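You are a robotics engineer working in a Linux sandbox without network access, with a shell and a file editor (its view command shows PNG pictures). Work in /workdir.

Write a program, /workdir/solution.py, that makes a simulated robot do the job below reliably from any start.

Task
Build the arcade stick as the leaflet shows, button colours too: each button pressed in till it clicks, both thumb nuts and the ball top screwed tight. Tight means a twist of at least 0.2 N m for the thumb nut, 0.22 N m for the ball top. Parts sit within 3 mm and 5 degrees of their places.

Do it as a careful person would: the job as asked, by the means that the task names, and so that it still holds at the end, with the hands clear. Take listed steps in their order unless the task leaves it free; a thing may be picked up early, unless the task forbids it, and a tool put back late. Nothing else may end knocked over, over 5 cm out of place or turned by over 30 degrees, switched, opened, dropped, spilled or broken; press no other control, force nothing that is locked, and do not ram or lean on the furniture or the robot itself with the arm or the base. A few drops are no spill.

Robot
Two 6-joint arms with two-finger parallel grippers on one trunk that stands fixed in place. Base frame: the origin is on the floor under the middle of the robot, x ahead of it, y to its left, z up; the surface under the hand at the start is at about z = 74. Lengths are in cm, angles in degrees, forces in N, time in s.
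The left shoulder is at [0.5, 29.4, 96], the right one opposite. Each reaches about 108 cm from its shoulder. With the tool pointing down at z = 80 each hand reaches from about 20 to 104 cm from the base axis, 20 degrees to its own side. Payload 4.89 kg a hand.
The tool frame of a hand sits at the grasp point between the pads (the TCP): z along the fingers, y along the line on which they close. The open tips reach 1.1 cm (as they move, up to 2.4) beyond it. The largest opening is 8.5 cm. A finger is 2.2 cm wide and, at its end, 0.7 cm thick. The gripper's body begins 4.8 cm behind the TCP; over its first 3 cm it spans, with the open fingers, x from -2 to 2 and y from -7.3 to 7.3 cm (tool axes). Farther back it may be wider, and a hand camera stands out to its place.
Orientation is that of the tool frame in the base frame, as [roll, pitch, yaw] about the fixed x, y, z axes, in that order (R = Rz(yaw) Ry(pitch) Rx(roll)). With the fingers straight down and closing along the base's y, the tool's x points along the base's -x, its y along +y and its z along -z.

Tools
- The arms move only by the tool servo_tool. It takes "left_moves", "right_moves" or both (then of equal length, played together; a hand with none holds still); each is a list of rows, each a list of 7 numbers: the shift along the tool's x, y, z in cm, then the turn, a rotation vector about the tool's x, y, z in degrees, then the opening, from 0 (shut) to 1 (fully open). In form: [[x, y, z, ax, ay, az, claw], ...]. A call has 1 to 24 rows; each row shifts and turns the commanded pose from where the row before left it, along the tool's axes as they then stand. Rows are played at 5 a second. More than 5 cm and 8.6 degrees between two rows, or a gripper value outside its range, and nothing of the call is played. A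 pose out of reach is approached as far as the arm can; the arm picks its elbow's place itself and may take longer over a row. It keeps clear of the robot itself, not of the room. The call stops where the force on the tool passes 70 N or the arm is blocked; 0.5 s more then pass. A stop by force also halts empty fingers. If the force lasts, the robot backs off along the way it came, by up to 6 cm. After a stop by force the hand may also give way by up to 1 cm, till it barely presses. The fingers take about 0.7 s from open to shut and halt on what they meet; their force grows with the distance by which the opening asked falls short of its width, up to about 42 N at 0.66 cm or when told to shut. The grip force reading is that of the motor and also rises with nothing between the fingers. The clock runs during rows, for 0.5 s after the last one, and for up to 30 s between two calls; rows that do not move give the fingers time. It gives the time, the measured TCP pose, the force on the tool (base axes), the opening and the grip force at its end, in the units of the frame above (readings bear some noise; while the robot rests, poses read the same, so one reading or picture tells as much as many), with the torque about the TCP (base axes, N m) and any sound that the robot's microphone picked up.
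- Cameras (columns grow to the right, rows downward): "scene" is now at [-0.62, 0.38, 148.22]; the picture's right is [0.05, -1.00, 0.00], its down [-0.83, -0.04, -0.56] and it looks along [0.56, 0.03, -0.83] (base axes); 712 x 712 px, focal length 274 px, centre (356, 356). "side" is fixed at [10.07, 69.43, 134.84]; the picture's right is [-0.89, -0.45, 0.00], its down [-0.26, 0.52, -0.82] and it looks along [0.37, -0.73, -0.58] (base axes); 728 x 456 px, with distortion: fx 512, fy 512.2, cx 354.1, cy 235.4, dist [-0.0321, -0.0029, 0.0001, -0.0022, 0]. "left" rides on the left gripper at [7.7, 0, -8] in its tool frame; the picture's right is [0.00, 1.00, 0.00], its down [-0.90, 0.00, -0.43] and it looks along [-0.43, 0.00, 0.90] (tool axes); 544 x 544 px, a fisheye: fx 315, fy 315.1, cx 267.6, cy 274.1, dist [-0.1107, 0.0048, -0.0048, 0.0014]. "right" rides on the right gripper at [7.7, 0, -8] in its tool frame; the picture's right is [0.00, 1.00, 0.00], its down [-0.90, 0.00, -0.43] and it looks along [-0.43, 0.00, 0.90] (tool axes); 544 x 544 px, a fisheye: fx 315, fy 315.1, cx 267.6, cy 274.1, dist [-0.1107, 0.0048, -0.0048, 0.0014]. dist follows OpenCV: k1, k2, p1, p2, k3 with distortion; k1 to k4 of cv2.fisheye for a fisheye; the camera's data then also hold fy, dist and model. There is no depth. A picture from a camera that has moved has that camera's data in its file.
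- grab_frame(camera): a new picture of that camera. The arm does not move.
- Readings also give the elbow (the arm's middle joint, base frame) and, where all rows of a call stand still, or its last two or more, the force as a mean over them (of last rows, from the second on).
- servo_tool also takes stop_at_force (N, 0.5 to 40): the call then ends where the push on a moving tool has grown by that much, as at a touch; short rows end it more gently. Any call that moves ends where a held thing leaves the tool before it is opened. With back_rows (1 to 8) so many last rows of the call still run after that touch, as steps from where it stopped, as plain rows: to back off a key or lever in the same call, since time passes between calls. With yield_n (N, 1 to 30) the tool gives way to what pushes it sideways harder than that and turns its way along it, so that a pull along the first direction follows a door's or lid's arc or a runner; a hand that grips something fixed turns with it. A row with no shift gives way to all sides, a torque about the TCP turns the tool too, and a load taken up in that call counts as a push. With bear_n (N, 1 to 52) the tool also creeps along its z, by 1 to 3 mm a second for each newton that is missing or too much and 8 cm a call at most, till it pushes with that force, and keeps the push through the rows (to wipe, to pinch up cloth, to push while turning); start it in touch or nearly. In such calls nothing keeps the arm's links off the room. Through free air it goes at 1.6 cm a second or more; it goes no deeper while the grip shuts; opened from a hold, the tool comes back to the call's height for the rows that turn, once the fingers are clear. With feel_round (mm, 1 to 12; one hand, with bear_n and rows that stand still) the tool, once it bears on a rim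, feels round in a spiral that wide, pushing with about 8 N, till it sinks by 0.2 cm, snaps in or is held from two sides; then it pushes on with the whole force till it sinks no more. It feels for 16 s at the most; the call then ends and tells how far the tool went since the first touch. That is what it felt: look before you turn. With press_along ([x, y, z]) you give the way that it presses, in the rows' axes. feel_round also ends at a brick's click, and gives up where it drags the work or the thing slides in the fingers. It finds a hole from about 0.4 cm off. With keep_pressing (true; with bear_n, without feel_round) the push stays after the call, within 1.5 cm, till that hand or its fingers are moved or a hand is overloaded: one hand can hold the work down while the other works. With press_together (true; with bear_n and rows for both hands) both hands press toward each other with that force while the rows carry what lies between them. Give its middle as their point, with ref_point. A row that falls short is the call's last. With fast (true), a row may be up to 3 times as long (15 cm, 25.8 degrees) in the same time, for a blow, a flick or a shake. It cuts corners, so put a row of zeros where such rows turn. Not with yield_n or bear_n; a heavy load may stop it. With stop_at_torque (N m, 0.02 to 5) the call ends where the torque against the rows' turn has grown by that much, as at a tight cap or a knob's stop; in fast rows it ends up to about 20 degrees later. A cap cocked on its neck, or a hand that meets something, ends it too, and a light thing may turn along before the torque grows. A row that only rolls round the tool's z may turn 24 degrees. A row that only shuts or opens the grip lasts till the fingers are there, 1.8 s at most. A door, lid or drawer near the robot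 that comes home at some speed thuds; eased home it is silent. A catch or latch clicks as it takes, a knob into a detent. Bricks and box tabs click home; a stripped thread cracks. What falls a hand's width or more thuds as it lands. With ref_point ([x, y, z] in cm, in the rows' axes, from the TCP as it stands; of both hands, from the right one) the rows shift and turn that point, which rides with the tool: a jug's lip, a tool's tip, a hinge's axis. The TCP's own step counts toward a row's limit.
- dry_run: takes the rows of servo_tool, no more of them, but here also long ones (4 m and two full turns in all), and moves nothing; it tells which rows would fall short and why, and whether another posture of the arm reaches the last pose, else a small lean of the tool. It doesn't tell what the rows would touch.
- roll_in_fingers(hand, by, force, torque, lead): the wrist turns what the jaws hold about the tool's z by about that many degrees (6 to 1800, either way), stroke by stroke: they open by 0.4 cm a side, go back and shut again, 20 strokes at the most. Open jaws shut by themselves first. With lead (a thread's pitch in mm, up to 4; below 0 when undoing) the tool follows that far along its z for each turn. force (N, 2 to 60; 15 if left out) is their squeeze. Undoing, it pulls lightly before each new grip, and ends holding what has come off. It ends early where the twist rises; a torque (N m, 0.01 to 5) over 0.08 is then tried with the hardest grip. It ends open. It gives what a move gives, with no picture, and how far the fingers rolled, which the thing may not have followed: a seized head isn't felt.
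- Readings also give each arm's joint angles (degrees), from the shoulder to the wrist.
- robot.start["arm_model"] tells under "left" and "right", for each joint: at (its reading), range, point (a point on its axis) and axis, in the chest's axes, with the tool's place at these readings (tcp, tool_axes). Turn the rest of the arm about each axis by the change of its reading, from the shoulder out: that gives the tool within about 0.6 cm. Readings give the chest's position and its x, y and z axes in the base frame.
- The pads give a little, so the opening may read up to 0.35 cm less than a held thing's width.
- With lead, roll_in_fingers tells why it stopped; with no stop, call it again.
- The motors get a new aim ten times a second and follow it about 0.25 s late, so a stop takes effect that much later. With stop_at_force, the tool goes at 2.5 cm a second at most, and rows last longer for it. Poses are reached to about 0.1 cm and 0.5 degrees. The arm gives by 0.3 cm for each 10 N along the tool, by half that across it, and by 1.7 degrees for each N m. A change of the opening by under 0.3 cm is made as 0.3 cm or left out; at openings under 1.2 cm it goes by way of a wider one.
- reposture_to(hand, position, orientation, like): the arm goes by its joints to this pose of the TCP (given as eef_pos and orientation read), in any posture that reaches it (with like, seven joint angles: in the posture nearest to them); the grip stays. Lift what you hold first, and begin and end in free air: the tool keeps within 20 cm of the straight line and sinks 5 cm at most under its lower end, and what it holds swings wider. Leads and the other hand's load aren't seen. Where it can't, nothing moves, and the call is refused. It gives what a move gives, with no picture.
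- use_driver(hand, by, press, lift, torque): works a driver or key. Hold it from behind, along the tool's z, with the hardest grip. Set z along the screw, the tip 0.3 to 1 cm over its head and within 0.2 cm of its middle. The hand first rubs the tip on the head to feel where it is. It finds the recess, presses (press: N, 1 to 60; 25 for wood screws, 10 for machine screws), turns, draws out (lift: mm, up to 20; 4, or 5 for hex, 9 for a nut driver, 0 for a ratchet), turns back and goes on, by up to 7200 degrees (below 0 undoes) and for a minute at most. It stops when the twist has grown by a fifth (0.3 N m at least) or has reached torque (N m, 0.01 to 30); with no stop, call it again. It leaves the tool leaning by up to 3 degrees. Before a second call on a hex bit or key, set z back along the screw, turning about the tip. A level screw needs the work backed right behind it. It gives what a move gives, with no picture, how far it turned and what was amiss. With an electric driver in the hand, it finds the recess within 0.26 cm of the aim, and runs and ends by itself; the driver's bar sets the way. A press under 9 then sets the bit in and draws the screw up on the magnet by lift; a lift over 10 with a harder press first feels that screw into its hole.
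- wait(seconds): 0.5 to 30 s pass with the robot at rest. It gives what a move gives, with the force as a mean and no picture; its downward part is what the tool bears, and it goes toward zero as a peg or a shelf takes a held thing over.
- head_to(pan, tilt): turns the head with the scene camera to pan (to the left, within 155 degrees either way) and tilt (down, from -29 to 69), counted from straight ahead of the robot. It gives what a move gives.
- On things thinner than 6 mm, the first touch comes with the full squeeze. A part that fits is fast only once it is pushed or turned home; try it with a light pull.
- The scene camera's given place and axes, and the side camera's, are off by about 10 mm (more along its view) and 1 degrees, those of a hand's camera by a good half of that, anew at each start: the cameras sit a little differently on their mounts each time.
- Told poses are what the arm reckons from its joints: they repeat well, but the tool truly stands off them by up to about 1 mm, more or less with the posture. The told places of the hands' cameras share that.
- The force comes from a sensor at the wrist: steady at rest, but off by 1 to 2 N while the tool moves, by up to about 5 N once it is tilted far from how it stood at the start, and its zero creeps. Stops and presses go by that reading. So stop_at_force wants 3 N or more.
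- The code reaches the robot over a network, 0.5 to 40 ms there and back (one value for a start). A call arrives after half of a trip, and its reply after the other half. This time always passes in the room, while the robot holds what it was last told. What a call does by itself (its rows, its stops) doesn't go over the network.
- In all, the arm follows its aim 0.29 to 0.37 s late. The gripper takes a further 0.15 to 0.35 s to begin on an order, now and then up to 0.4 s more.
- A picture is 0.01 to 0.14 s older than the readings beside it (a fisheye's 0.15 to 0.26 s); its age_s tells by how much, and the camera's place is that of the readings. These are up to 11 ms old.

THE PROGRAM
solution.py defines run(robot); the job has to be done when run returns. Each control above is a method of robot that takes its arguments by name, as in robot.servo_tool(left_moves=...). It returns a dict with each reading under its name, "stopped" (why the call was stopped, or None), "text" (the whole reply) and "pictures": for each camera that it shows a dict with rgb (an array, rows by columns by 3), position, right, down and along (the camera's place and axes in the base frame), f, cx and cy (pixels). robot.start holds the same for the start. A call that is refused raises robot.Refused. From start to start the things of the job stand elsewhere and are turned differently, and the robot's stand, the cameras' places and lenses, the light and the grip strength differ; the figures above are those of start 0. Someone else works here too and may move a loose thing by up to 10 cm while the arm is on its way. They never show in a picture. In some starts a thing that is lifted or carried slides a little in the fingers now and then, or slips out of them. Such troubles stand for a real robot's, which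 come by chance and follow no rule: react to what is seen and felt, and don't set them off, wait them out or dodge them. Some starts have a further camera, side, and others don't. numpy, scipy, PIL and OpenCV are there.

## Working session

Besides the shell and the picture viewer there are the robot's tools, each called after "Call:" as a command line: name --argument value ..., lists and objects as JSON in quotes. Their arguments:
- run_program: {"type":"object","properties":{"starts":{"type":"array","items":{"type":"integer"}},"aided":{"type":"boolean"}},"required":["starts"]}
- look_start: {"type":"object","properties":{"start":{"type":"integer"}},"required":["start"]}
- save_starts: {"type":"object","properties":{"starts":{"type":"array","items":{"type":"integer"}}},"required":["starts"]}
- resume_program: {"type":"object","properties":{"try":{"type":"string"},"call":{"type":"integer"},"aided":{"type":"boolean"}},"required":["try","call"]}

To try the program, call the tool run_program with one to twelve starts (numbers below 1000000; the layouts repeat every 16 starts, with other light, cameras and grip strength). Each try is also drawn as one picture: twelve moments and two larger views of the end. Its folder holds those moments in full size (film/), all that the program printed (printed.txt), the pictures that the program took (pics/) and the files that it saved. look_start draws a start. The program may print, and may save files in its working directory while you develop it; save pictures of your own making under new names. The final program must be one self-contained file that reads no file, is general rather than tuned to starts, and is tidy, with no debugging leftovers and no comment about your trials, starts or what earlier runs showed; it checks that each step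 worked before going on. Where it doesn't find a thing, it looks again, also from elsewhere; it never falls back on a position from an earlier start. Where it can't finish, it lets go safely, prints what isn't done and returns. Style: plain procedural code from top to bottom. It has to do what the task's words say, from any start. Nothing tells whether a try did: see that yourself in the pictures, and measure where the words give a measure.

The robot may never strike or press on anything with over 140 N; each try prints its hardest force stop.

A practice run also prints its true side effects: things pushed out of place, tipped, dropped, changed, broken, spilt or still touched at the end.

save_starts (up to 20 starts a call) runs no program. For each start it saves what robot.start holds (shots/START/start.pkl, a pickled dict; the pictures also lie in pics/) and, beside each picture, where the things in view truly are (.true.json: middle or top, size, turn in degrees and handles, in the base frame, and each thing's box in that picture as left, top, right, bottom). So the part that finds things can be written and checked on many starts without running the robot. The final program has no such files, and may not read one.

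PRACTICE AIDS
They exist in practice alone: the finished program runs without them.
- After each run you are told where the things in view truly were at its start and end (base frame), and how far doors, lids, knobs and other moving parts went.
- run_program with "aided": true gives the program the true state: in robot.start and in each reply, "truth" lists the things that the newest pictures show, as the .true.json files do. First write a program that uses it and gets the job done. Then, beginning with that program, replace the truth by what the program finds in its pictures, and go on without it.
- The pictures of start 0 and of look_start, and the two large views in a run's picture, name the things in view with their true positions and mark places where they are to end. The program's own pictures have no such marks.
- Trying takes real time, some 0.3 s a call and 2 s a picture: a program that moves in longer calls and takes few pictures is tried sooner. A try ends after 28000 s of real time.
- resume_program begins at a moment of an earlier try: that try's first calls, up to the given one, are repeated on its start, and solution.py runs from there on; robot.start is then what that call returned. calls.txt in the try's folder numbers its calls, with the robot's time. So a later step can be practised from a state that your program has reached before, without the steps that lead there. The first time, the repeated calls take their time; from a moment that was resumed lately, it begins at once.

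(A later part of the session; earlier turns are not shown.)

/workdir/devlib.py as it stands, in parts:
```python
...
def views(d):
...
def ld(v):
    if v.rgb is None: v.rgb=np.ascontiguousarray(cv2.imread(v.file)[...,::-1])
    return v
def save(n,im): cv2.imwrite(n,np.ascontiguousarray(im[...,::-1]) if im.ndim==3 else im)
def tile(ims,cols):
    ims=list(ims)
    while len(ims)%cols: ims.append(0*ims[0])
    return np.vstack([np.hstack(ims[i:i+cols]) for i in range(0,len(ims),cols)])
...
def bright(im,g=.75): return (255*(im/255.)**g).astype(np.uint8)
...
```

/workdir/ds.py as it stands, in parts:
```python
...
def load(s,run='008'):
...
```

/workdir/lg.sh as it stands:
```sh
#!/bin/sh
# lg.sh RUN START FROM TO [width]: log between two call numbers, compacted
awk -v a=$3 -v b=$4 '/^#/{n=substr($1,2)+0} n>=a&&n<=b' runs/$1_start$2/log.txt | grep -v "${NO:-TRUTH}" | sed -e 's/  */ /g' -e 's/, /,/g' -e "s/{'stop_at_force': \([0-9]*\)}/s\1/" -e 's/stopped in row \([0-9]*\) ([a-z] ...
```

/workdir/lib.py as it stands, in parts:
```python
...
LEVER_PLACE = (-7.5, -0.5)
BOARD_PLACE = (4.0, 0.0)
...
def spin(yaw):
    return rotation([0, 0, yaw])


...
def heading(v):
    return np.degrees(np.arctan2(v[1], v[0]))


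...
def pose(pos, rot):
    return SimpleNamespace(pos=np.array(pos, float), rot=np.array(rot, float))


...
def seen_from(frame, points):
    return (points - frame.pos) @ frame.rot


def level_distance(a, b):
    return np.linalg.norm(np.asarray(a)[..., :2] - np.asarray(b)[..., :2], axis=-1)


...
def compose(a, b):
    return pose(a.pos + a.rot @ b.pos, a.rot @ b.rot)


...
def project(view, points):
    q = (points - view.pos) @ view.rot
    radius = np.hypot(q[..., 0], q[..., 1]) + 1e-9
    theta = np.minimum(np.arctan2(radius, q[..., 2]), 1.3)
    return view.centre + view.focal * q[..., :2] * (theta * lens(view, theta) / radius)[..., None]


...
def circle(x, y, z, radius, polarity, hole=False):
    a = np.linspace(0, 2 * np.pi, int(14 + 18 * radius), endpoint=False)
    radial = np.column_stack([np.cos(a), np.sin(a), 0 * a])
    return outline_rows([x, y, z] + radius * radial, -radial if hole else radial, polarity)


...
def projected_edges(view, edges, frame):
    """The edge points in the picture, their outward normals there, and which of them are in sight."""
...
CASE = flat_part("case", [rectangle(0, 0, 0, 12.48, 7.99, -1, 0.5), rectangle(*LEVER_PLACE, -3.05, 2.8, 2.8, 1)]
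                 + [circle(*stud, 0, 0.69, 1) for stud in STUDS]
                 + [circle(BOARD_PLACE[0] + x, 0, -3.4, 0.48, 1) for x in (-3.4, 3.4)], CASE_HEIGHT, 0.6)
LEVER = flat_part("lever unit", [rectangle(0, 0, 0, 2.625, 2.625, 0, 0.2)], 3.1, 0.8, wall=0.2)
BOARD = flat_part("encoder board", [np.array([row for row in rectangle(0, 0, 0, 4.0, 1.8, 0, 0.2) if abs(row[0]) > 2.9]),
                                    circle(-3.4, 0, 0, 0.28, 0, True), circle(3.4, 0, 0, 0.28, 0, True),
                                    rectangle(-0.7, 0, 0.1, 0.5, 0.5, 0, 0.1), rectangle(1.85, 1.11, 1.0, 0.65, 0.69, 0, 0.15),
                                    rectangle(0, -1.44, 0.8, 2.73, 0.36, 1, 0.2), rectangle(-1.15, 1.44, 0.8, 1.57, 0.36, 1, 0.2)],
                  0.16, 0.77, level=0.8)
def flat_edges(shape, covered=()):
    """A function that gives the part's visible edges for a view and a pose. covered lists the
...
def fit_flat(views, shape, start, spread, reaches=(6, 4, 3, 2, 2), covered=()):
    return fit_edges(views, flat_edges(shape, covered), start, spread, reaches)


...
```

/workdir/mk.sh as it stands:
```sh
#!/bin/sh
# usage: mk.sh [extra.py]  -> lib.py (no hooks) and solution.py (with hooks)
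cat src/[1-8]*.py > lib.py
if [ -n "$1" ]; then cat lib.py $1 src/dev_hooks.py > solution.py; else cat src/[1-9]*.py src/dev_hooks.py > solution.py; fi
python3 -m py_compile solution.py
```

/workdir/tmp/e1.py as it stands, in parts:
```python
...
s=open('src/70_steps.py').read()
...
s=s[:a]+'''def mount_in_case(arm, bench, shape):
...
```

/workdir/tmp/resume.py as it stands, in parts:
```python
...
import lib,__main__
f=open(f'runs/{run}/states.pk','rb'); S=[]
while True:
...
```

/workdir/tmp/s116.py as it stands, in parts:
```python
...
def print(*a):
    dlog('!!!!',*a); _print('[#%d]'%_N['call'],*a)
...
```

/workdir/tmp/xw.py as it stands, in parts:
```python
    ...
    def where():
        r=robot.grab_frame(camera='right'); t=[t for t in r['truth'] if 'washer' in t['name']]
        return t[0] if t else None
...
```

```bash
cd /workdir; NO=XX ./lg.sh 026 122 355 392 330 | cut -c1-330; NO=XX ./lg.sh 026 122 530 680 250 | grep -v "pic \|dry\|look_closely\|survey" | head -60
```

```text
#355 pic 62 look_closely<find_round<fetch_round
#356 809 R move<travel<look_closely [21.8,16.38,86.61] y-82 g 8.48 0.1 
#357 pic 63 look_closely<find_round<fetch_round
 = recognise <find_round want white near [21.4 16.9]: None 2.3s
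#359 814 R move<travel<look_closely [45.94,-14.82,86.54] y-126 g 8.48 0.2 
#360 pic 64 look_closely<find_round<fetch_round
#361 817 R move<travel<look_closely [46.03,-14.79,86.6] y163 g 8.48 0.0 
#362 pic 65 look_closely<find_round<fetch_round
 = recognise <find_round want white near [ 46. -14.8]: blue small button [46.97,-14.6,75.85] rv[0.0,-0.0,0.0] sup 0.38 n65 tilt 0 2.4s
#364 822 R move<travel<look_closely [38.05,0.01,88.1] y-177 Tz 0.02 g 8.48 0.1 
#365 pic 66 look_closely<find_round<fetch_round
#366 825 R move<travel<look_closely [37.95,0.0,88.11] y-106 g 8.48 0.1 
#367 pic 67 look_closely<find_round<fetch_round
 = recognise <find_round want white near [38. -0.]: yellow thumb nut [38.62,-0.07,79.2] rv[0.8,60.6,-0.5] sup 0.84 n56 tilt 61 4.4s
#369 831 R move<travel<look_closely [40.47,-8.21,86.65] y-116 Tz 0.02 g 8.48 0.2 
#370 pic 68 look_closely<find_round<fetch_round
#371 834 R move<travel<look_closely [40.46,-8.2,86.54] y173 Tz 0.02 g 8.48 0.0 
#372 pic 69 look_closely<find_round<fetch_round
 = recognise <find_round want white near [40.5 -8.2]: yellow small button [40.72,-8.51,76.1] rv[-0.0,0.0,0.0] sup 0.39 n67 tilt 0 2.4s
#374 838 R move<travel<look_closely [39.73,-14.8,86.62] y166 g 8.48 0.0 
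#375 pic 70 look_closely<find_round<fetch_round
#376 841 R move<travel<look_closely [39.71,-14.8,86.62] y-124 g 8.48 0.1 
#377 pic 71 look_closely<find_round<fetch_round
 = recognise <find_round want white near [ 39.7 -14.8]: red small button [40.69,-14.6,75.96] rv[-0.0,-0.0,0.0] sup 0.34 n59 tilt 0 2.4s
#379 846 R move<travel<look_closely [47.65,4.48,88.13] y-109 g 8.48 0.0 
#380 pic 72 look_closely<find_round<fetch_round
#381 849 R move<travel<look_closely [47.63,4.48,88.12] y-179 Tz 0.02 g 8.48 0.0 
#382 pic 73 look_closely<find_round<fetch_round
 = recognise <find_round want white near [47.6 4.5]: None 5.4s
#384 858 R move<travel<survey [33.11,24.2,93.31] y179 g 8.48 0.1 
#385 pic 74 survey<find_round<fetch_round
#387 860 R move<travel<survey [32.78,5.1,93.35] y179 Tz 0.02 g 8.48 0.1 
#388 pic 75 survey<find_round<fetch_round
#390 862 R move<travel<survey [32.58,-15.83,93.38] y179 g 8.48 0.0 
#391 pic 76 survey<find_round<fetch_round
 = recognise <find_round want white near [22.5 20.7]: white small button [22.18,20.56,75.33] rv[11.5,83.1,-13.2] sup 0.55 n95 tilt 84 2.3s
 = choose_grip <stand_up [23.1,20.3,76.98] rv[-168.3,23.6,45.1] gap 4.2 room 1.70 cost 0.0
#548 926 R move<travel<grasp [23.11,20.36,85.57] [-180.0,29.9,-16.1] g 4.21 0.1 
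#549 931 R feel_down<grasp<stand_up s5 [23.12,20.27,77.06] [-180.0,29.9,-16.1] F [-0.1,-1.3,3.0] g 4.21 0.0 
#550 933 R set_gap<grasp<stand_up [23.15,20.32,77.12] [-179.6,30.0,-15.9] F [-0.3,-1.2,4.3] g 2.75 43.7 
 = work_spot <stand_up (array([30.00565527,18.20390894,74.61088796]),np.float64(89.26277860772447)) 1.2s
#560 940 R move<travel<carry [30.12,19.85,78.6] [179.6,-53.8,-90.4] F [2.1,5.6,-0.6] Tz -0.28 g 2.75 44.0 
#561 943 R feel_down<put_down<stand_up s3 [30.12,19.87,77.21] [179.6,-53.8,-90.4] F [2.0,5.3,1.0] Tz -0.26 g 2.75 43.3 TOUCH12
#562 944 R set_gap<release<put_down [30.12,19.87,77.2] [179.6,-53.8,-90.4] F [1.9,5.4,0.2] Tz -0.26 g 4.21 0.0 
#563 946 R move<release<put_down [30.16,19.92,86.58] [179.6,-53.7,-90.4] F [2.1,5.7,-0.8] Tz -0.3 g 4.21 0.1 
 = recognise <find_round want white near [30.4 18.4]: white small button [30.19,18.22,75.89] rv[-0.0,-0.0,0.0] sup 0.66 n112 tilt 0 2.6s
 = choose_grip <fetch_round [30.19,18.22,78.32] rv[90.0,-155.9,-0.0] gap 4.2 room 2.05 cost 0.0
#571 956 R move<travel<grasp [30.17,18.2,85.53] y-119 g 4.13 0.2 
#572 960 R feel_down<grasp<fetch_round s5 [30.22,18.22,78.34] y-119 Tz 0.03 g 4.13 0.0 
#573 961 R set_gap<grasp<fetch_round [30.22,18.22,78.34] y-119 Tz 0.03 g 2.81 43.4 
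#574 965 R move<travel<carry [51.61,5.91,85.18] y179 g 2.81 43.6 
 = fit_flat <see_panel top panel [45.88,9.99,79.73] rv[0.1,0.0,-90.7] sup 0.93 n284 d[-0.02,-0.01,0.03]
 = fit_held <line_up [51.53,5.95,82.73] rv[0.2,-0.9,-0.0] sup 0.64 n56 d[-0.07,0.03,-0.01]
#576 967 R move<line_up<mount_button [51.58,5.92,84.37] y179 Tz 0.03 g 2.81 43.9 
#577 969 R feel_down<insert<mount_button s8 [51.59,5.91,82.87] y179 g 2.81 44.2 
 = insert <mount_button 80.42 goal 80.43 enough 80.63
#578 970 R set_gap<mount_button [51.59,5.91,82.87] y179 Tz 0.02 g 3.59 0.1 
#579 972 R move<travel<press_button [51.56,5.91,86.09] y179 g 3.59 0.1 
#580 974 R move<touch_height<press_button [51.49,5.9,86.1] y179 g 0.0 32.8 
#581 975 R set_gap<touch_height<press_button [51.49,5.9,86.1] y179 g 0.0 33.3 
#582 976 R move<touch_height<press_button [51.55,5.91,85.99] y179 Tz 0.02 g 0.0 33.0 
#583 980 R feel_down<touch_height<press_button s3 [51.59,5.93,83.07] y179 Tz 0.02 g 0.0 33.5 TOUCH18
 = touch_height <press_button 80.65 off 0.13
#584 981 R press<press_button<mount_button {'bear_n': 14,'press_along': [-0.001117065416456291,-0.0011171143197604434,0.9999987521094474]} [51.56,5.98,82.93] y179 F [-2.8,-2.3,15.3] g 0.0 33.9 heard: snap
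#585 982 R move<press_button<mount_button [51.53,5.95,86.14] y179 g 0.0 33.2 
#585 STEP mount_button ['blue',(-1.8,0.0)]
 = recognise <find_round want blue near [ 46.7 -15. ]: blue button [46.58,-14.94,75.96] rv[-0.0,-0.0,0.0] sup 0.67 n137 tilt 0 1.4s
 = choose_grip <fetch_round [46.58,-14.94,78.43] rv[31.3,-177.3,-0.0] gap 4.8 room 1.18 cost 0.0 1.2s
#593 992 R move<travel<grasp [46.61,-14.97,85.61] y-159 Tz 0.02 g 4.83 0.1 
#594 996 R feel_down<grasp<fetch_round s5 [46.63,-14.95,78.4] y-159 g 4.83 0.0 
#595 998 R set_gap<grasp<fetch_round [46.63,-14.95,78.4] y-159 Tz 0.02 g 3.35 43.4 
#596 1002 R move<travel<carry [45.98,11.81,85.17] y179 Tz 0.02 g 3.35 43.5 
 TRUTH blue [46.0,11.8,82.8] y-111 t0
 = fit_flat <see_panel top panel [45.89,9.98,79.73] rv[0.1,-0.0,-90.8] sup 0.96 n275 d[0.01,-0.01,0.03]
 = fit_held <line_up [45.96,11.85,82.82] rv[0.3,-1.2,-0.1] sup 0.65 n66 d[0.02,0.03,0.05]
#598 1004 R move<line_up<mount_button [45.93,11.73,84.32] y179 Tz 0.02 g 3.35 43.5 
 TRUTH blue [45.9,11.7,82.0] y-111 t0
#599 1006 R feel_down<insert<mount_button s8 [45.97,11.75,82.91] y179 g 3.35 43.1 
 TRUTH blue [45.9,11.7,80.6] y-111 t0
 = insert <mount_button 80.56 goal 80.53 enough 80.73
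#600 1008 R set_gap<mount_button [45.97,11.75,82.92] y179 g 4.21 0.0 
 TRUTH blue [45.9,11.7,79.3] y-112 t0
#601 1009 R move<travel<press_button [45.93,11.74,86.16] y179 g 4.21 0.1 
#602 1011 R move<touch_height<press_button [45.94,11.79,86.19] y179 g 0.0 29.6 
#603 1012 R set_gap<touch_height<press_button [45.94,11.79,86.19] y179 g 0.0 29.6 
#604 1013 R move<touch_height<press_button [45.93,11.83,85.96] y179 g 0.0 29.6 
#605 1017 R feel_down<touch_height<press_button s3 [45.89,11.83,83.08] y179 Tz 0.02 g 0.0 30.1 TOUCH18
 TRUTH blue [45.9,11.8,79.2] y-112 t0
 = touch_height <press_button 80.66 off 0.14
#606 1018 R press<press_button<mount_button {'bear_n': 14,'press_along': [0.0018153095347432054,0.0005587528168862401,0.9999981962216645]} [45.9,11.84,82.95] y179 F [-1.9,-3.2,15.0] Tz 0.03 g 0.0 34.1 heard: snap
 TRUTH blue [46.0,11.7,79.1] y-112 t0
#607 1020 R move<press_button<mount_button [45.9,11.84,86.09] y179 g 0.0 30.3 
#607 STEP mount_button ['red',(2.0,1.4)]
 = recognise <find_round want red near [51.8 -9.1]: red button [51.7,-9.15,76.02] rv[-0.0,-0.0,0.0] sup 0.64 n130 tilt 0 1.4s
 = choose_grip <fetch_round [51.7,-9.15,78.43] rv[76.1,-163.1,-0.0] gap 4.8 room 0.80 cost 0.0
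```

```bash
cd /workdir; NO=XX ./lg.sh 026 130 0 25 200 | grep -v TRUTH; echo ...; grep -n "take_over" runs/026_start130/log.txt | head -3; awk '/STEP take_over/{f=1} f' runs/026_start130/log.txt | grep -v TRUTH | sed -e 's/  */ /g' | cut -c1-170 | head -24; cat tmp/sc.py | head -40
```

```text
#1 dry reaches<stations_over<find_in_view every row is in reach
#2 2 L move<travel<find_in_view [51.96,25.98,104.6] y-180 g 8.51 0.0 
#3 pic 1 find_in_view<get_bearings
 = find_flat <find_in_view top panel [51.78,35.79,76.75] rv[0.7,0.2,0.3] sup 1.00 n431
#8 6 L move<calibrate<get_bearings [51.85,35.76,86.3] y114 Tz 0.02 g 8.51 0.1 
#9 pic 2 calibrate<get_bearings
 = find_flat <calibrate top panel [51.68,35.06,76.61] rv[0.4,-0.7,0.2] sup 1.00 n396
#10 8 L move<calibrate<get_bearings [51.76,35.83,86.23] y-175 g 8.51 0.0 
#11 pic 3 calibrate<get_bearings
 = find_flat <calibrate top panel [51.86,35.58,76.6] rv[0.8,0.1,0.2] sup 1.00 n395
#12 11 L move<calibrate<get_bearings [51.76,35.83,86.24] y-105 g 8.51 0.0 
#13 pic 4 calibrate<get_bearings
 = find_flat <calibrate top panel [51.41,35.92,76.62] rv[0.1,0.8,0.2] sup 1.00 n390
#14 14 L move<calibrate<get_bearings [53.92,38.85,86.07] [-180.0,-26.8,-125.5] F [-0.6,-0.4,3.3] Tz 0.05 g 8.51 0.0 
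#15 pic 5 calibrate<get_bearings
 = find_flat <calibrate top panel [51.48,35.77,76.44] rv[0.6,0.7,-0.1] sup 1.00 n391
#16 17 L move<calibrate<get_bearings [47.66,35.47,86.97] [179.9,14.8,-175.5] g 8.51 0.1 
#17 pic 6 calibrate<get_bearings
 = find_flat <calibrate top panel [51.88,35.59,76.73] rv[0.7,0.2,0.4] sup 1.00 n389
#18 19 L move<calibrate<get_bearings [51.49,34.12,84.77] y-175 g 0.0 18.2 
#19 20 L move<touch_height<calibrate [51.48,34.2,84.8] y-175 g 0.0 18.9 
#20 21 L set_gap<touch_height<calibrate [51.49,34.2,84.8] y-175 g 0.0 18.7 
#21 22 L move<touch_height<calibrate [51.52,34.2,81.1] y-175 g 0.0 17.9 
#22 25 L feel_down<touch_height<calibrate s3 [51.54,34.2,79.18] y-175 g 0.0 18.6 TOUCH12
 = touch_height <calibrate 76.76 off -0.06
#23 26 L move<calibrate<get_bearings [51.53,34.21,86.39] y-175 g 0.0 18.5 
 = calibrate <get_bearings [51.39,35.43,76.77] rv[0.1,0.0,0.1] mount [0.14,-0.38,-0.35,-0.09,-0.72,-0.23]
#25 30 L move<travel<find_in_view [51.85,4.01,104.58] y179 g 8.51 0.1 
...
168:#115 STEP take_over []
169:#116 165/223 R move<travel<take_over  [55.85, 9.93, 93.69] [-180.0, 0.0, 180.0] F [0.3, -0.5, 0.3] Tz 0.0 g 8.51 0.1 
170:#121 167/225 R move<calibrate<take_over  [55.85, 9.95, 89.2] [-179.9, 0.0, 127.9] F [0.4, -0.6, 0.5] Tz -0.01 g 8.51 0.0 
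#115 STEP take_over []
#116 165/223 R move<travel<take_over [55.85, 9.93, 93.69] [-180.0, 0.0, 180.0] F [0.3, -0.5, 0.3] Tz 0.0 g 8.51 0.1 
#121 167/225 R move<calibrate<take_over [55.85, 9.95, 89.2] [-179.9, 0.0, 127.9] F [0.4, -0.6, 0.5] Tz -0.01 g 8.51 0.0 
#122 pic 31 calibrate<take_over
 = find_flat <calibrate top panel None 0.1s
#123 170/229 R move<calibrate<take_over [55.84, 9.94, 89.2] [-179.9, 0.0, -162.0] F [0.4, -0.4, 0.6] Tz -0.01 g 8.51 0.1 
#124 pic 32 calibrate<take_over
 = find_flat <calibrate top panel None 0.1s
#125 173/233 R move<calibrate<take_over [55.84, 9.93, 89.19] [-179.9, 0.0, -92.2] F [0.2, -0.7, 0.4] Tz 0.0 g 8.51 0.0 
#126 pic 33 calibrate<take_over
 = find_flat <calibrate top panel None 0.1s
#127 175/236 R move<calibrate<take_over [57.19, 13.42, 89.08] [179.9, -26.8, -112.1] F [-0.9, -0.8, -1.5] Tz -0.01 g 8.51 0.1 
#128 pic 34 calibrate<take_over
 = find_flat <calibrate top panel [56.54, 10.47, 81.16] rv[0.5, -0.4, -90.4] sup 0.97 n336 0.1s
#129 179/241 R move<calibrate<take_over [51.95, 8.68, 89.92] [-179.9, 15.2, -162.3] F [1.0, -0.5, 0.0] Tz 0.01 g 8.51 0.0 
#130 pic 35 calibrate<take_over
 = find_flat <calibrate top panel [55.62, 9.56, 81.23] rv[0.1, -0.3, -90.8] sup 1.00 n350 0.1s
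!!!! find the small parts: the top panel is not where it was seen
#130 STEP take_over []
#131 182/245 R move<travel<take_over [55.83, 9.97, 93.62] [-179.9, -0.1, -179.6] F [0.1, -0.2, 0.4] Tz -0.02 g 8.51 0.1 
#136 185/247 R move<calibrate<take_over [55.84, 9.95, 89.22] [-179.8, -0.2, 127.9] F [0.0, -0.3, 0.6] Tz 0.0 g 8.51 0.1 
#137 pic 36 calibrate<take_over
 = find_flat <calibrate top panel [55.6, 9.94, 81.29] rv[-0.5, -0.2, -90.7] sup 0.98 n383 0.1s
#138 188/250 R move<calibrate<take_over [55.84, 9.94, 89.24] [-179.8, -0.1, -162.4] F [0.9, -0.2, 0.4] Tz -0.02 g 8.51 0.0 
import re,glob,numpy as np
M=[]
def vec(s): return np.array([float(x) for x in s.split(',')])
rows=[]
for f in sorted(glob.glob('runs/01[4-8]_*/log.txt')+glob.glob('runs/026_*/log.txt')):
    L=open(f).read().split('\n')
    base=None; out=[]; step=None
    for l in L:
        m=re.search(r'= calibrate .* mount \[(.*?)\]',l)
        if m: M.append(vec(m.group(1)))
        m=re.search(r'= find_flat <find_in_view case \[(.*?)\] rv\[(.*?)\] sup ([0-9.]+)',l)
        if m: base=vec(m.group(1)); yaw=vec(m.group(2))[2]; s0=m.group(3)
        m=re.search(r'= fit_flat <see_case case \[(.*?)\] rv\[(.*?)\] sup ([0-9.]+)',l)
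        if m: d=vec(m.group(1))-base; out.append('(%.2f %.2f %.1f|%s)'%(d[0],d[1],vec(m.group(2))[2]-yaw,m.group(3)[1:]))
        m=re.search(r'= fit_flat <mount_in_case (\w+) \w+ \[(.*?)\] rv\[(.*?)\] sup ([0-9.]+)',l)
        if m: d=vec(m.group(2))-base-([-.5,7.5,0] if m.group(1)=='lever' else [0,-4,0]); out.append('%s[%.2f %.2f]'%(m.group(1)[0].upper(),d[0],d[1]))
        if 'feel_round' in l and 'mount_in_case' in l: out.append('FEEL')
        if 'STEP take_over' in l: break
    if base is not None: rows.append('%s %s %s'%(f[5:-8].replace('start',''),s0,' '.join(out[:10]).replace('0.','.')))
print('\n'.join(rows[-34:]))
M=np.array(M); print(len(M),M.std(0).round(2),np.abs(M).max(0))
```

```bash
cd /workdir; for r in 014 015 016 017 018 026; do for d in runs/${r}_*; do [ -f $d/log.txt ] && echo -n "$(grep feel_round $d/log.txt | grep -c mount_panel)"; done; echo " $r panel"; done; for r in 014 015 016 017 018 026; do for d in runs/${r}_*; do [ -f $d/log.txt ] && echo -n "$(grep feel_round $d/log.txt | grep -c mount_in_case)"; done; echo " $r case"; done; for r in 014 015 016 017 018 026; do for d in runs/${r}_*; do [ -f $d/log.txt ] && echo -n "$(grep feel_round $d/log.txt | grep -c screw_on)"; done; echo " $r screw"; done; grep -h "touch_height <calibrate" runs/0[12]*/log.txt | awk '{print $6}' | sort -n | awk '{a[NR]=$1} END{print NR,a[1],a[2],a[3],a[int(NR/2)],a[NR-2],a[NR-1],a[NR]}'; ./py tmp/sc.py | tail -26
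```

```text
0 014 panel
000011000001 015 panel
100010000011 016 panel
000000000000 017 panel
000000000001 018 panel
010000000000 026 panel
0 014 case
111201011100 015 case
211201101201 016 case
010000000001 017 case
001000001100 018 case
010010116000 026 case
0 014 screw
101021100010 015 screw
101101201011 016 screw
000000000000 017 screw
010100000000 018 screw
010011000001 026 screw
135 -0.19 -0.19 -0.19 -0.09 -0.00 0.01 0.01
017_99 0.90 (.07 .03 .0|.92) (.07 .02 -.1|.89) (.05 .03 .0|.94) L[.08 .00] (.03 .06 -.1|.79) (.02 .26 .0|.75) FEEL (.05 .03 .0|.75) E[.09 .02] (-.01 -.02 -.1|.72)
018_108 0.94 (.06 .04 .0|.91) (.07 .05 -.1|.90) (.03 .03 .1|.95) L[.09 -.02] (.03 .12 .0|.77) (.02 .08 .1|.77) (-.01 .03 .1|.79) E[.02 .02] (.02 .01 .0|.76)
018_109 0.85 (.03 .01 .1|.93) (.03 .02 .0|.85) (.04 .02 .1|.85) L[.11 .01] (.03 .06 .1|.77) (.03 .02 .1|.71) (.03 .01 .1|.75) E[.06 -.01] (-.01 .02 .0|.70)
018_110 0.91 (.01 .00 -.1|.85) (-.01 .00 -.2|.86) FEEL (-.02 .00 .0|.95) L[.02 -.07] (.02 .01 .1|.82) (.01 -.04 .1|.75) (.00 -.04 .1|.80) E[.01 -.07] (-.04 .01 .1|.71)
018_111 0.97 (.05 .01 -.1|.87) (.04 .03 .0|.87) (.02 .02 .0|.81) L[.08 -.02] (.02 -.01 .1|.77) (.01 .00 .1|.79) (.07 -.01 .0|.66) E[.04 -.01] (.01 -.02 .0|.71)
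018_112 0.91 (.03 .03 .1|.88) (.04 .04 .1|.87) (.00 .05 .1|.93) L[.12 .00] (.12 .07 .1|.76) (.11 -.02 .1|.71) (.12 .02 .1|.79) E[.10 .01] (.06 .02 .1|.72)
018_113 0.94 (-.02 -.02 .1|.84) (-.06 -.02 -.1|.84) (-.07 .00 .0|.83) L[.07 -.05] (.05 .04 .0|.81) (.05 .07 .0|.80) (.07 -.02 .0|.84) E[.03 .01] (.02 .01 .0|.73)
018_114 0.84 (-.02 .03 .1|.93) (.02 .04 -.1|.89) (.01 .01 .0|.84) L[.09 -.01] (.03 .07 .0|.83) (.04 .06 .1|.78) (.01 .03 .1|.81) E[-.02 .05] (-.03 -.01 .1|.79)
018_115 0.93 (.10 .05 .1|.84) (.09 .04 .0|.65) (.07 .04 .1|.74) L[.11 .00] (.04 .05 .1|.79) (.04 -.02 .0|.76) (.02 .03 .1|.76) E[.00 -.06] (.04 .03 .0|.68)
018_116 0.83 (-.06 .02 -.1|.89) (-.05 .02 .0|.91) (-.04 .03 -.1|.90) L[.05 -.03] (-.01 .04 .0|.74) (-.01 .35 .0|.70) FEEL (-.01 .00 .0|.77) E[.00 .02] (-.06 .01 .0|.76)
018_117 0.88 (.01 .02 .0|.88) (.04 .03 .0|.85) (.01 .04 .0|.86) L[.09 .04] (-.01 .09 .0|.79) (.03 .25 .0|.74) FEEL (.01 .02 .1|.81) E[-.03 -.06] (-.02 .03 .1|.77)
018_118 0.92 (.03 -.01 -.1|.79) (.05 .00 .0|.66) (.05 .03 .0|.76) L[.15 .01]
018_119 0.83 (.00 -.02 .0|.89) (.02 .00 .0|.75) (.01 -.01 .0|.83) L[.09 -.04] (.08 -.06 .0|.76) (-.02 -.03 .0|.76) (.07 -.04 .0|.80) E[.01 -.05] (.02 .00 .0|.73)
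026_120 0.93 (.06 -.01 .1|.93) (.06 -.03 -.1|.92) (.05 -.01 .1|.88) L[.12 -.01] (.06 -.08 .1|.85) (.08 -.05 .2|.77) (.09 -.06 .1|.80) E[.07 -.06] (.05 -.02 .1|.79)
026_121 0.94 (.08 .05 -.2|.67) (.10 .07 -.1|.71) FEEL (.06 .07 .1|.79) L[.14 .05] (.01 .07 .1|.77) (.02 .08 .1|.76) (.08 .02 .1|.70) E[.04 -.01] (.04 .03 .1|.73)
026_122 0.93 (.01 -.01 .0|.80) (.00 -.02 .0|.81) (.01 -.01 .0|.81) L[.11 .00] (.00 -.07 .1|.78) (-.06 -.06 .1|.78) (.06 -.07 .0|.66) E[.04 .01] (-.01 -.01 .0|.73)
026_123 0.96 (.10 .07 .0|.86) (.11 .06 .0|.81) (.11 .07 .0|.82) L[.06 .07] (-.02 .09 -.1|.74) (-.01 .06 -.1|.72) (-.03 .05 .0|.78) E[.05 .03] (-.06 .01 .0|.71)
026_124 0.84 (.05 .04 -.1|.70) (.05 .08 -.1|.70) FEEL (.06 .07 .0|.78) L[.12 .09] (.02 -.02 .0|.70) (.01 .03 .0|.68) (.02 .10 .0|.79) E[.00 .00] (-.01 .07 .0|.67)
026_125 0.87 (.06 .16 -.2|.68) (.06 .14 -.2|.73) (.06 .14 -.1|.78) L[.10 .12] (.02 .15 -.2|.78) (.02 .13 -.2|.78) (.03 .12 -.1|.80) E[.07 .18] (.04 .13 -.2|.79)
026_126 0.91 (-.07 -.05 -.7|.64) (-.10 -.06 -1.0|.41) (-.05 .00 -.7|.71) (-.03 .00 -.3|.86) FEEL (.01 .02 -.1|.91) L[.13 .03] (.03 .03 .0|.74) (.07 .01 .0|.74) (.05 .01 .0|.74)
026_127 0.88 (-.03 .01 .0|.84) (-.03 .02 -.1|.85) FEEL (-.10 .09 .5|.86) L[-.02 .07] (-.03 .06 .6|.79) (-.04 .03 .6|.78) (-.03 .02 .6|.66) E[.03 .03] (-.08 .07 .5|.72)
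026_128 0.99 (-.01 .01 -.1|.72) (.00 .03 -.1|.80) (-.01 .05 .0|.79) L[.12 .03] (.08 .27 .0|.57) (.07 .35 .0|.60) FEEL (.07 .38 .0|.77) E[.07 .02] (.07 .37 .0|.58)
026_129 0.82 (.06 .04 -.1|.70) (.07 .04 .0|.74) (.07 .03 .0|.77) L[.08 -.02] (.02 .07 -.1|.74) (.00 .12 -.1|.75) (.00 .01 -.1|.81) E[-.03 .01] (-.04 .03 -.1|.70)
026_130 0.90 (.07 .02 -.1|.91) (.04 -.01 -.1|.88) (.09 .03 -.1|.94) L[.13 .03] (.05 -.05 .1|.76) (.04 -.03 .1|.74) (.07 -.07 .0|.58) E[.07 -.09] (.02 .02 .1|.68)
026_131 0.88 (-.01 .02 -.1|.81) (-.01 .00 -.1|.78) (-.01 .00 -.1|.87) L[.04 .01] (-.03 .01 -.1|.83) (.00 .06 .0|.80) (.01 -.02 .0|.80) E[-.02 -.01] (.00 .00 .0|.72)
60 [0.38 0.33 0.52 0.36 0.35 0.4 ] [0.77 0.71 1.61 0.99 0.91 0.96]
```

```bash
cd /workdir; cat devlib.py | head -50; cat ed.py; cat py
```

```text
import pickle,json,glob,os,numpy as np,cv2
from types import SimpleNamespace
def views(d):
    metas=[(f,json.load(open(f))) for f in sorted(glob.glob(d+'/pics/*.json')) if 'true' not in f and not os.path.basename(f).startswith('000') and ('left' in f or 'right' in f)]
    out={};f=open(d+'/views.pk','rb');k=0
    while True:
        try: v=pickle.load(f)
        except EOFError: break
        for n in('told','tool'): v[n]=SimpleNamespace(**v[n])
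        for j in range(k,len(metas)):
            if np.allclose(metas[j][1]['position'],v['told'].pos,atol=2e-3):
                v['file']=metas[j][0][:-4]+'png';k=j+1;break
        else: continue
        out[v['id']]=SimpleNamespace(**v)
    return out
def ld(v):
    if v.rgb is None: v.rgb=np.ascontiguousarray(cv2.imread(v.file)[...,::-1])
    return v
def save(n,im): cv2.imwrite(n,np.ascontiguousarray(im[...,::-1]) if im.ndim==3 else im)
def tile(ims,cols):
    ims=list(ims)
    while len(ims)%cols: ims.append(0*ims[0])
    return np.vstack([np.hstack(ims[i:i+cols]) for i in range(0,len(ims),cols)])
def label(im,t):
    im=np.ascontiguousarray(im);cv2.putText(im,str(t),(3,13),0,.45,(0,0,0),3);cv2.putText(im,str(t),(3,13),0,.45,(255,255,0));return im
def bright(im,g=.75): return (255*(im/255.)**g).astype(np.uint8)
if __name__=='__main__':
    import sys
    V=views(sys.argv[1]);cols=int(sys.argv[2]);sc=float(sys.argv[3]);b=list(map(int,sys.argv[4].split(',')))
    save('tmp/a.png',tile([label(cv2.resize(bright(ld(V[int(i)]).rgb[::-1,::-1][b[1]:b[3],b[0]:b[2]]),None,fx=sc,fy=sc,interpolation=cv2.INTER_CUBIC),i) for i in sys.argv[5:]],cols))
def sub(p,*pairs):
    p='/workdir/src/'+p;s=open(p).read()
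    for a,b in zip(pairs[::2],pairs[1::2]):
        assert s.count(a)==1,(p,a,s.count(a))
        s=s.replace(a,b)
    open(p,'w').write(s)
#!/bin/sh
OMP_NUM_THREADS=1 PYTHONPATH=/workdir:$PYTHONPATH exec python3 "$@"
```

```bash
cd /workdir; cp -r src src_bak19; ./mk.sh; cat > tmp/sc2.py <<'E'
import glob,pickle,sys
from lib import *
import lib
from devlib import *
def states(d):
    f=open(d+'/states.pk','rb');o=[]
    while True:
        try:o.append(pickle.load(f))
        except EOFError:return o
E={k:[] for k in 'abc'}
for d in sorted(glob.glob('runs/026_*')+glob.glob('runs/018_*')):
    V=views(d);S=states(d);case=S[0]['bench'].case
    row=[];cur=[]
    for i,v in V.items():
        if not v.where.startswith('mount_in_case'): continue
        ld(v)
        a=fit_flat([v],CASE,case,[0.08,0.08,0.03,0,0,0.1],(3,2,2),[(LEVER_PLACE,4)])
        if v.gap<8: cur.append(seen_from(case,a.pos)[:2]); row.append('(%.2f %.2f|%.2f)'%(*cur[-1],a.support)); held=v.gap
        else:
            sh,pl,seat=(LEVER,LEVER_PLACE,-.88) if held>4.5 else (BOARD,BOARD_PLACE,-3.33)
            f=fit_flat([v],sh,compose(case,pose([*pl,seat],np.eye(3))),[.3,.3,.2,2,2,2])
            e=seen_from(case,f.pos)-[*pl,seat]
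            row.append('%s[%.2f %.2f %.2f]'%(sh.name[0].upper(),*e))
            if f.support>.6: E['a' if sh is LEVER else 'b'].append([*e[:2],*(e[:2]-cur[-1])])
        v.rgb=None
    print(d[5:].replace('start',''),' '.join(row[:8]).replace('0.','.'))
for k in 'ab': x=np.array(E[k]);print(k,len(x),x.mean(0).round(3),x.std(0).round(3))
E
./py tmp/sc2.py
```

```text
018_108 (-.04 .06|.92) (-.05 .06|.89) L[.01 .12 -.07] (-.01 .03|.75) (-.03 .02|.73) E[-.03 .01 -.09]
018_109 (-.01 .02|.93) (-.02 .03|.86) L[-.01 .11 -.02] (-.03 .03|.76) (-.02 .03|.71) E[.01 .06 -.09]
018_110 (.00 .02|.85) (-.00 .00|.86) L[.07 .01 .00] (-.01 .02|.81) (.02 .01|.76) E[.07 .02 -.11]
018_111 (-.01 .05|.87) (-.03 .03|.90) L[.02 .08 -.03] (.00 .03|.77) (-.00 .01|.79) E[.00 .03 -.03]
018_112 (-.01 .02|.78) (-.03 .03|.87) L[-.00 .05 -.04] (-.04 .11|.74) (.00 .10|.71) E[-.01 .13 -.08]
018_113 (.02 -.02|.84) (.02 -.05|.84) L[.05 -.00 -.02] (-.03 .05|.80) (-.03 .06|.75) E[-.01 .07 -.07]
018_114 (-.02 -.02|.93) (-.04 .02|.88) L[.01 .10 -.06] (-.05 .03|.82) (-.04 .04|.78) E[-.05 -.03 -.09]
018_115 (-.06 .09|.83) (-.03 .08|.64) L[-.00 .13 -.04] (-.04 .04|.79) (.02 .04|.76) E[.05 -.02 -.14]
018_116 (-.03 -.05|.89) (-.02 -.05|.88) L[.03 .03 -.06] (-.00 -.01|.71) (.01 -.01|.70) E[-.02 .01 -.05]
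018_117 (-.02 .01|.88) (-.02 .04|.85) L[-.04 .11 -.03] (-.04 -.01|.76) (-.01 .02|.75) E[.06 -.05 -.07]
018_118 (.02 .03|.78) (.02 .05|.67) L[-.00 .13 -.05]
018_119 (.02 .00|.89) (-.00 .03|.77) L[.04 .10 -.07] (.03 .08|.76) (.02 -.01|.76) E[.05 .01 -.07]
026_120 (.01 .05|.91) (.02 .05|.91) L[.01 .11 -.04] (.08 .07|.84) (.05 .09|.77) E[.05 .08 -.07]
026_121 (-.06 -.11|.58) (-.07 .11|.70) L[-.05 .17 -.06] (-.07 .02|.74) (-.08 .04|.74) E[.01 .02 -.03]
026_122 (.01 .01|.81) (.02 -.01|.80) L[.00 .10 -.04] (.08 .01|.78) (.06 -.05|.78) E[-.01 .05 -.04]
026_123 (-.06 .10|.87) (-.05 .11|.82) L[-.07 .16 .00] (-.02 -.02|.70) (-.04 -.01|.72) E[-.03 -.01 -.09]
026_124 (-.05 .07|.68) (-.09 .06|.70) L[-.09 .17 -.06] (.01 .01|.70) (-.02 .01|.68) E[-.00 -.01 -.09]
026_125 (-.15 .07|.68) (-.14 .05|.61) L[-.12 .17 -.06] (-.03 .03|.68) (-.03 .02|.70) E[-.17 .04 -.06]
026_126 (.00 .05|.67) (-.01 .07|.69) (-.03 .05|.73) (-.00 -.01|.78) L[-.02 .14 -.03] (-.02 .03|.74) (-.00 .07|.74) E[-.00 .04 -.06]
026_127 (-.01 -.03|.84) (-.01 -.03|.86) L[-.06 -.07 -.02] (-.05 .04|.56) (-.03 .04|.57) E[-.03 .05 -.04]
026_128 (-.02 .01|.71) (-.03 .01|.80) L[-.02 .10 -.04] (.01 .08|.60) (-.01 .07|.61) E[-.00 .09 -.08] (.03 .07|.59) (.01 .08|.61)
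026_129 (-.04 .06|.72) (-.03 .07|.74) L[.01 .15 -.03] (-.04 .02|.72) (-.03 .02|.65) E[-.02 -.06 -.07]
026_130 (-.01 .07|.91) (.02 .04|.88) L[-.02 .13 -.04] (.05 .06|.75) (.03 .05|.75) E[.07 .07 -.05]
026_131 (-.02 -.01|.81) (-.00 .00|.78) L[-.01 .04 -.01] (.00 -.02|.83) (-.02 .00|.78) E[.02 -.02 -.05]
a 24 [-0.011  0.098  0.013  0.068] [0.045 0.059 0.034 0.037]
b 28 [ 0.006  0.031  0.012 -0.007] [0.051 0.046 0.049 0.039]
```

```bash
cd /workdir; cat > tmp/sc3.py <<'E'
import re,glob,numpy as np
def vec(s): return np.array([float(x) for x in s.split(',')])
R={'lever unit':[], 'encoder board':[], 'top panel':[]}
for f in sorted(glob.glob('runs/01[4-8]_*/log.txt')+glob.glob('runs/026_*/log.txt')):
    L=open(f).read().split('\n'); last={}; before=None; feel=False
    for l in L:
        if 'TRUTH' in l:
            for m in re.finditer(r'(lever unit|encoder board|top panel) \[(.*?)\] y(-?\d+)',l): last[m.group(1)]=np.r_[vec(m.group(2)),float(m.group(3))]
        m=re.search(r"STEP (mount_in_case|mount_panel) \[(.*?)\]",l)
        if m: name=m.group(2).strip("'") or 'top panel'; before=None; feel=False
        if 'feel_down<insert<mount_in_case' in l or 'feel_down<insert<mount_panel' in l: before=last.get(name); tcp0=vec(re.search(r'\} \[(.*?)\]',l).group(1))
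        if 'feel_round' in l: feel=True
        if before is not None and 'move<release' in l:
            R[name].append([*(before-last[name])[[0,1,3]],feel]); before=None
        if 'STEP take_over' in l: break
for k,v in R.items():
    v=np.array(v); v=v[np.abs(v[:,:2]).max(1)<0.25]
    print(k,len(v),v.mean(0).round(3),v.std(0).round(3),'feel:',v[v[:,3]>0][:,:3].round(1).tolist())
E
./py tmp/sc3.py
```

```text
lever unit 55 [-0.124 -0.004  0.055  0.364] [0.071 0.06  0.401 0.481] feel: [[-0.2, 0.0, 1.0], [0.0, -0.1, 0.0], [0.1, 0.0, 0.0], [-0.2, -0.1, 0.0], [-0.2, -0.1, 1.0], [-0.2, 0.0, -1.0], [-0.2, 0.0, 1.0], [0.0, -0.1, -1.0], [0.1, 0.0, 0.0], [-0.2, 0.1, 0.0], [-0.2, 0.1, 0.0], [-0.1, 0.0, -1.0], [0.0, 0.0, 1.0], [-0.1, -0.1, 0.0], [-0.2, 0.1, 1.0], [-0.2, 0.0, 0.0], [-0.2, 0.0, 1.0], [-0.2, 0.0, 0.0], [-0.2, 0.0, 0.0], [-0.1, -0.2, 0.0]]
encoder board 51 [ 0.004  0.027 -0.02   0.176] [0.048 0.074 0.242 0.381] feel: [[0.0, -0.1, 0.0], [0.1, 0.2, 1.0], [0.1, -0.1, 0.0], [0.0, 0.1, 0.0], [-0.1, 0.2, 0.0], [0.2, -0.1, 0.0], [0.0, 0.2, 0.0], [0.0, 0.2, 0.0], [0.0, 0.0, 0.0]]
top panel 48 [-0.029  0.006  0.167  0.188] [0.068 0.072 0.425 0.39 ] feel: [[0.0, 0.1, 0.0], [-0.1, -0.1, 0.0], [0.0, -0.1, 0.0], [0.2, -0.2, 2.0], [0.1, 0.0, 0.0], [0.0, -0.1, 0.0], [0.0, 0.0, 1.0], [0.0, 0.0, 0.0], [0.1, -0.1, 0.0]]
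```

```bash
cd /workdir; cat > tmp/sc4.py <<'E'
import glob,pickle,sys
from lib import *
import lib
from devlib import *
R={}
ims=[]
for d in sorted(glob.glob('runs/026_*')+glob.glob('runs/018_*')):
    V=views(d)
    for i,v in V.items():
        if v.side!='left' or not v.truth: continue
        t=[x for x in v.truth if x['name']=='lever unit']
        if not t or t[0]['tilt']>3: continue
        t=t[0]
        kind='held' if v.where.startswith('mount_in_case') and 4.5<v.gap<6 else 'seated' if v.where.startswith('mount_in_case') and v.gap>8 else 'close' if v.where.startswith('look_closely<fetch_flat') else None
        c=np.array(t['centre'])
        if not kind or level_distance(c,v.tool.pos)>3: continue
        ld(v)
        top=c+[0,0,78.42-79.3+(v.tray-74.6)]
        for w in (0.2,0.1,0.0,None):
            LEVER.wall=w
            f=fit_flat([v],LEVER,pose(top,spin(t['yaw'])),[0.2,0.2,0.08,1.5,1.5,1] if kind=='held' else [.3,.3,.2,2,2,2])
            R.setdefault((kind,w),[]).append([*((f.pos-top)@spin(heading(-v.tool.rot[:,0]))),f.support,f.count])
        if kind=='held' and len(ims)<4 and i%2:
            im=cv2.resize(bright(v.rgb),None,fx=2,fy=2,interpolation=cv2.INTER_CUBIC);LEVER.wall=0.2
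            f=fit_flat([v],LEVER,pose(top,spin(t['yaw'])),[0.2,0.2,0.08,1.5,1.5,1])
            p,n,s=projected_edges(v,flat_edges(LEVER)(v,f),f)
            for q in p[s]: cv2.circle(im,tuple((q*2+.5).round().astype(int).tolist()),1,(255,0,0),-1)
            m=(project(v,f.pos)*2).astype(int); ims.append(im[m[1]-200:m[1]+200,m[0]-200:m[0]+200])
        v.rgb=None
for k,x in R.items(): x=np.array(x);print(k,len(x),np.median(x,0).round(3),x.std(0).round(3))
save('tmp/a.png',tile(ims,2))
E
./py tmp/sc4.py
```

```text
('close', 0.2) 58 [ 7.20e-02  6.00e-03 -1.04e-01  9.63e-01  1.04e+02] [0.074 0.073 0.034 0.029 3.179]
('close', 0.1) 58 [ 4.00e-02  1.30e-02 -8.00e-02  9.63e-01  1.04e+02] [0.075 0.073 0.029 0.03  3.195]
('close', 0.0) 58 [ 1.70e-02  1.90e-02 -5.30e-02  9.63e-01  1.04e+02] [0.076 0.074 0.03  0.031 3.379]
('close', None) 58 [ 1.20e-02  1.40e-02 -3.10e-02  9.44e-01  7.35e+01] [ 0.075  0.073  0.04   0.03  12.298]
('held', 0.2) 50 [ 8.70e-02  1.70e-02 -3.50e-02  8.84e-01  8.40e+01] [0.089 0.082 0.028 0.081 8.738]
('held', 0.1) 50 [ 3.70e-02  1.70e-02 -2.90e-02  8.95e-01  8.50e+01] [0.087 0.081 0.027 0.066 7.24 ]
('held', 0.0) 50 [-2.00e-03  1.50e-02 -2.20e-02  8.94e-01  8.50e+01] [0.084 0.079 0.028 0.041 5.531]
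('held', None) 50 [ 2.80e-02  1.90e-02 -2.30e-02  8.57e-01  5.85e+01] [0.083 0.081 0.027 0.053 5.094]
('seated', 0.2) 24 [ 4.70e-02  8.00e-03 -4.10e-02  9.63e-01  1.04e+02] [0.079 0.069 0.02  0.008 0.857]
('seated', 0.1) 24 [ 2.00e-02  8.00e-03 -2.80e-02  9.63e-01  1.04e+02] [0.079 0.069 0.02  0.009 0.924]
('seated', 0.0) 24 [-7.00e-03  7.00e-03 -1.70e-02  9.63e-01  1.04e+02] [0.08  0.069 0.019 0.009 0.934]
('seated', None) 24 [-2.10e-02  7.00e-03 -1.90e-02  9.51e-01  7.70e+01] [0.077 0.07  0.018 0.011 0.909]
```

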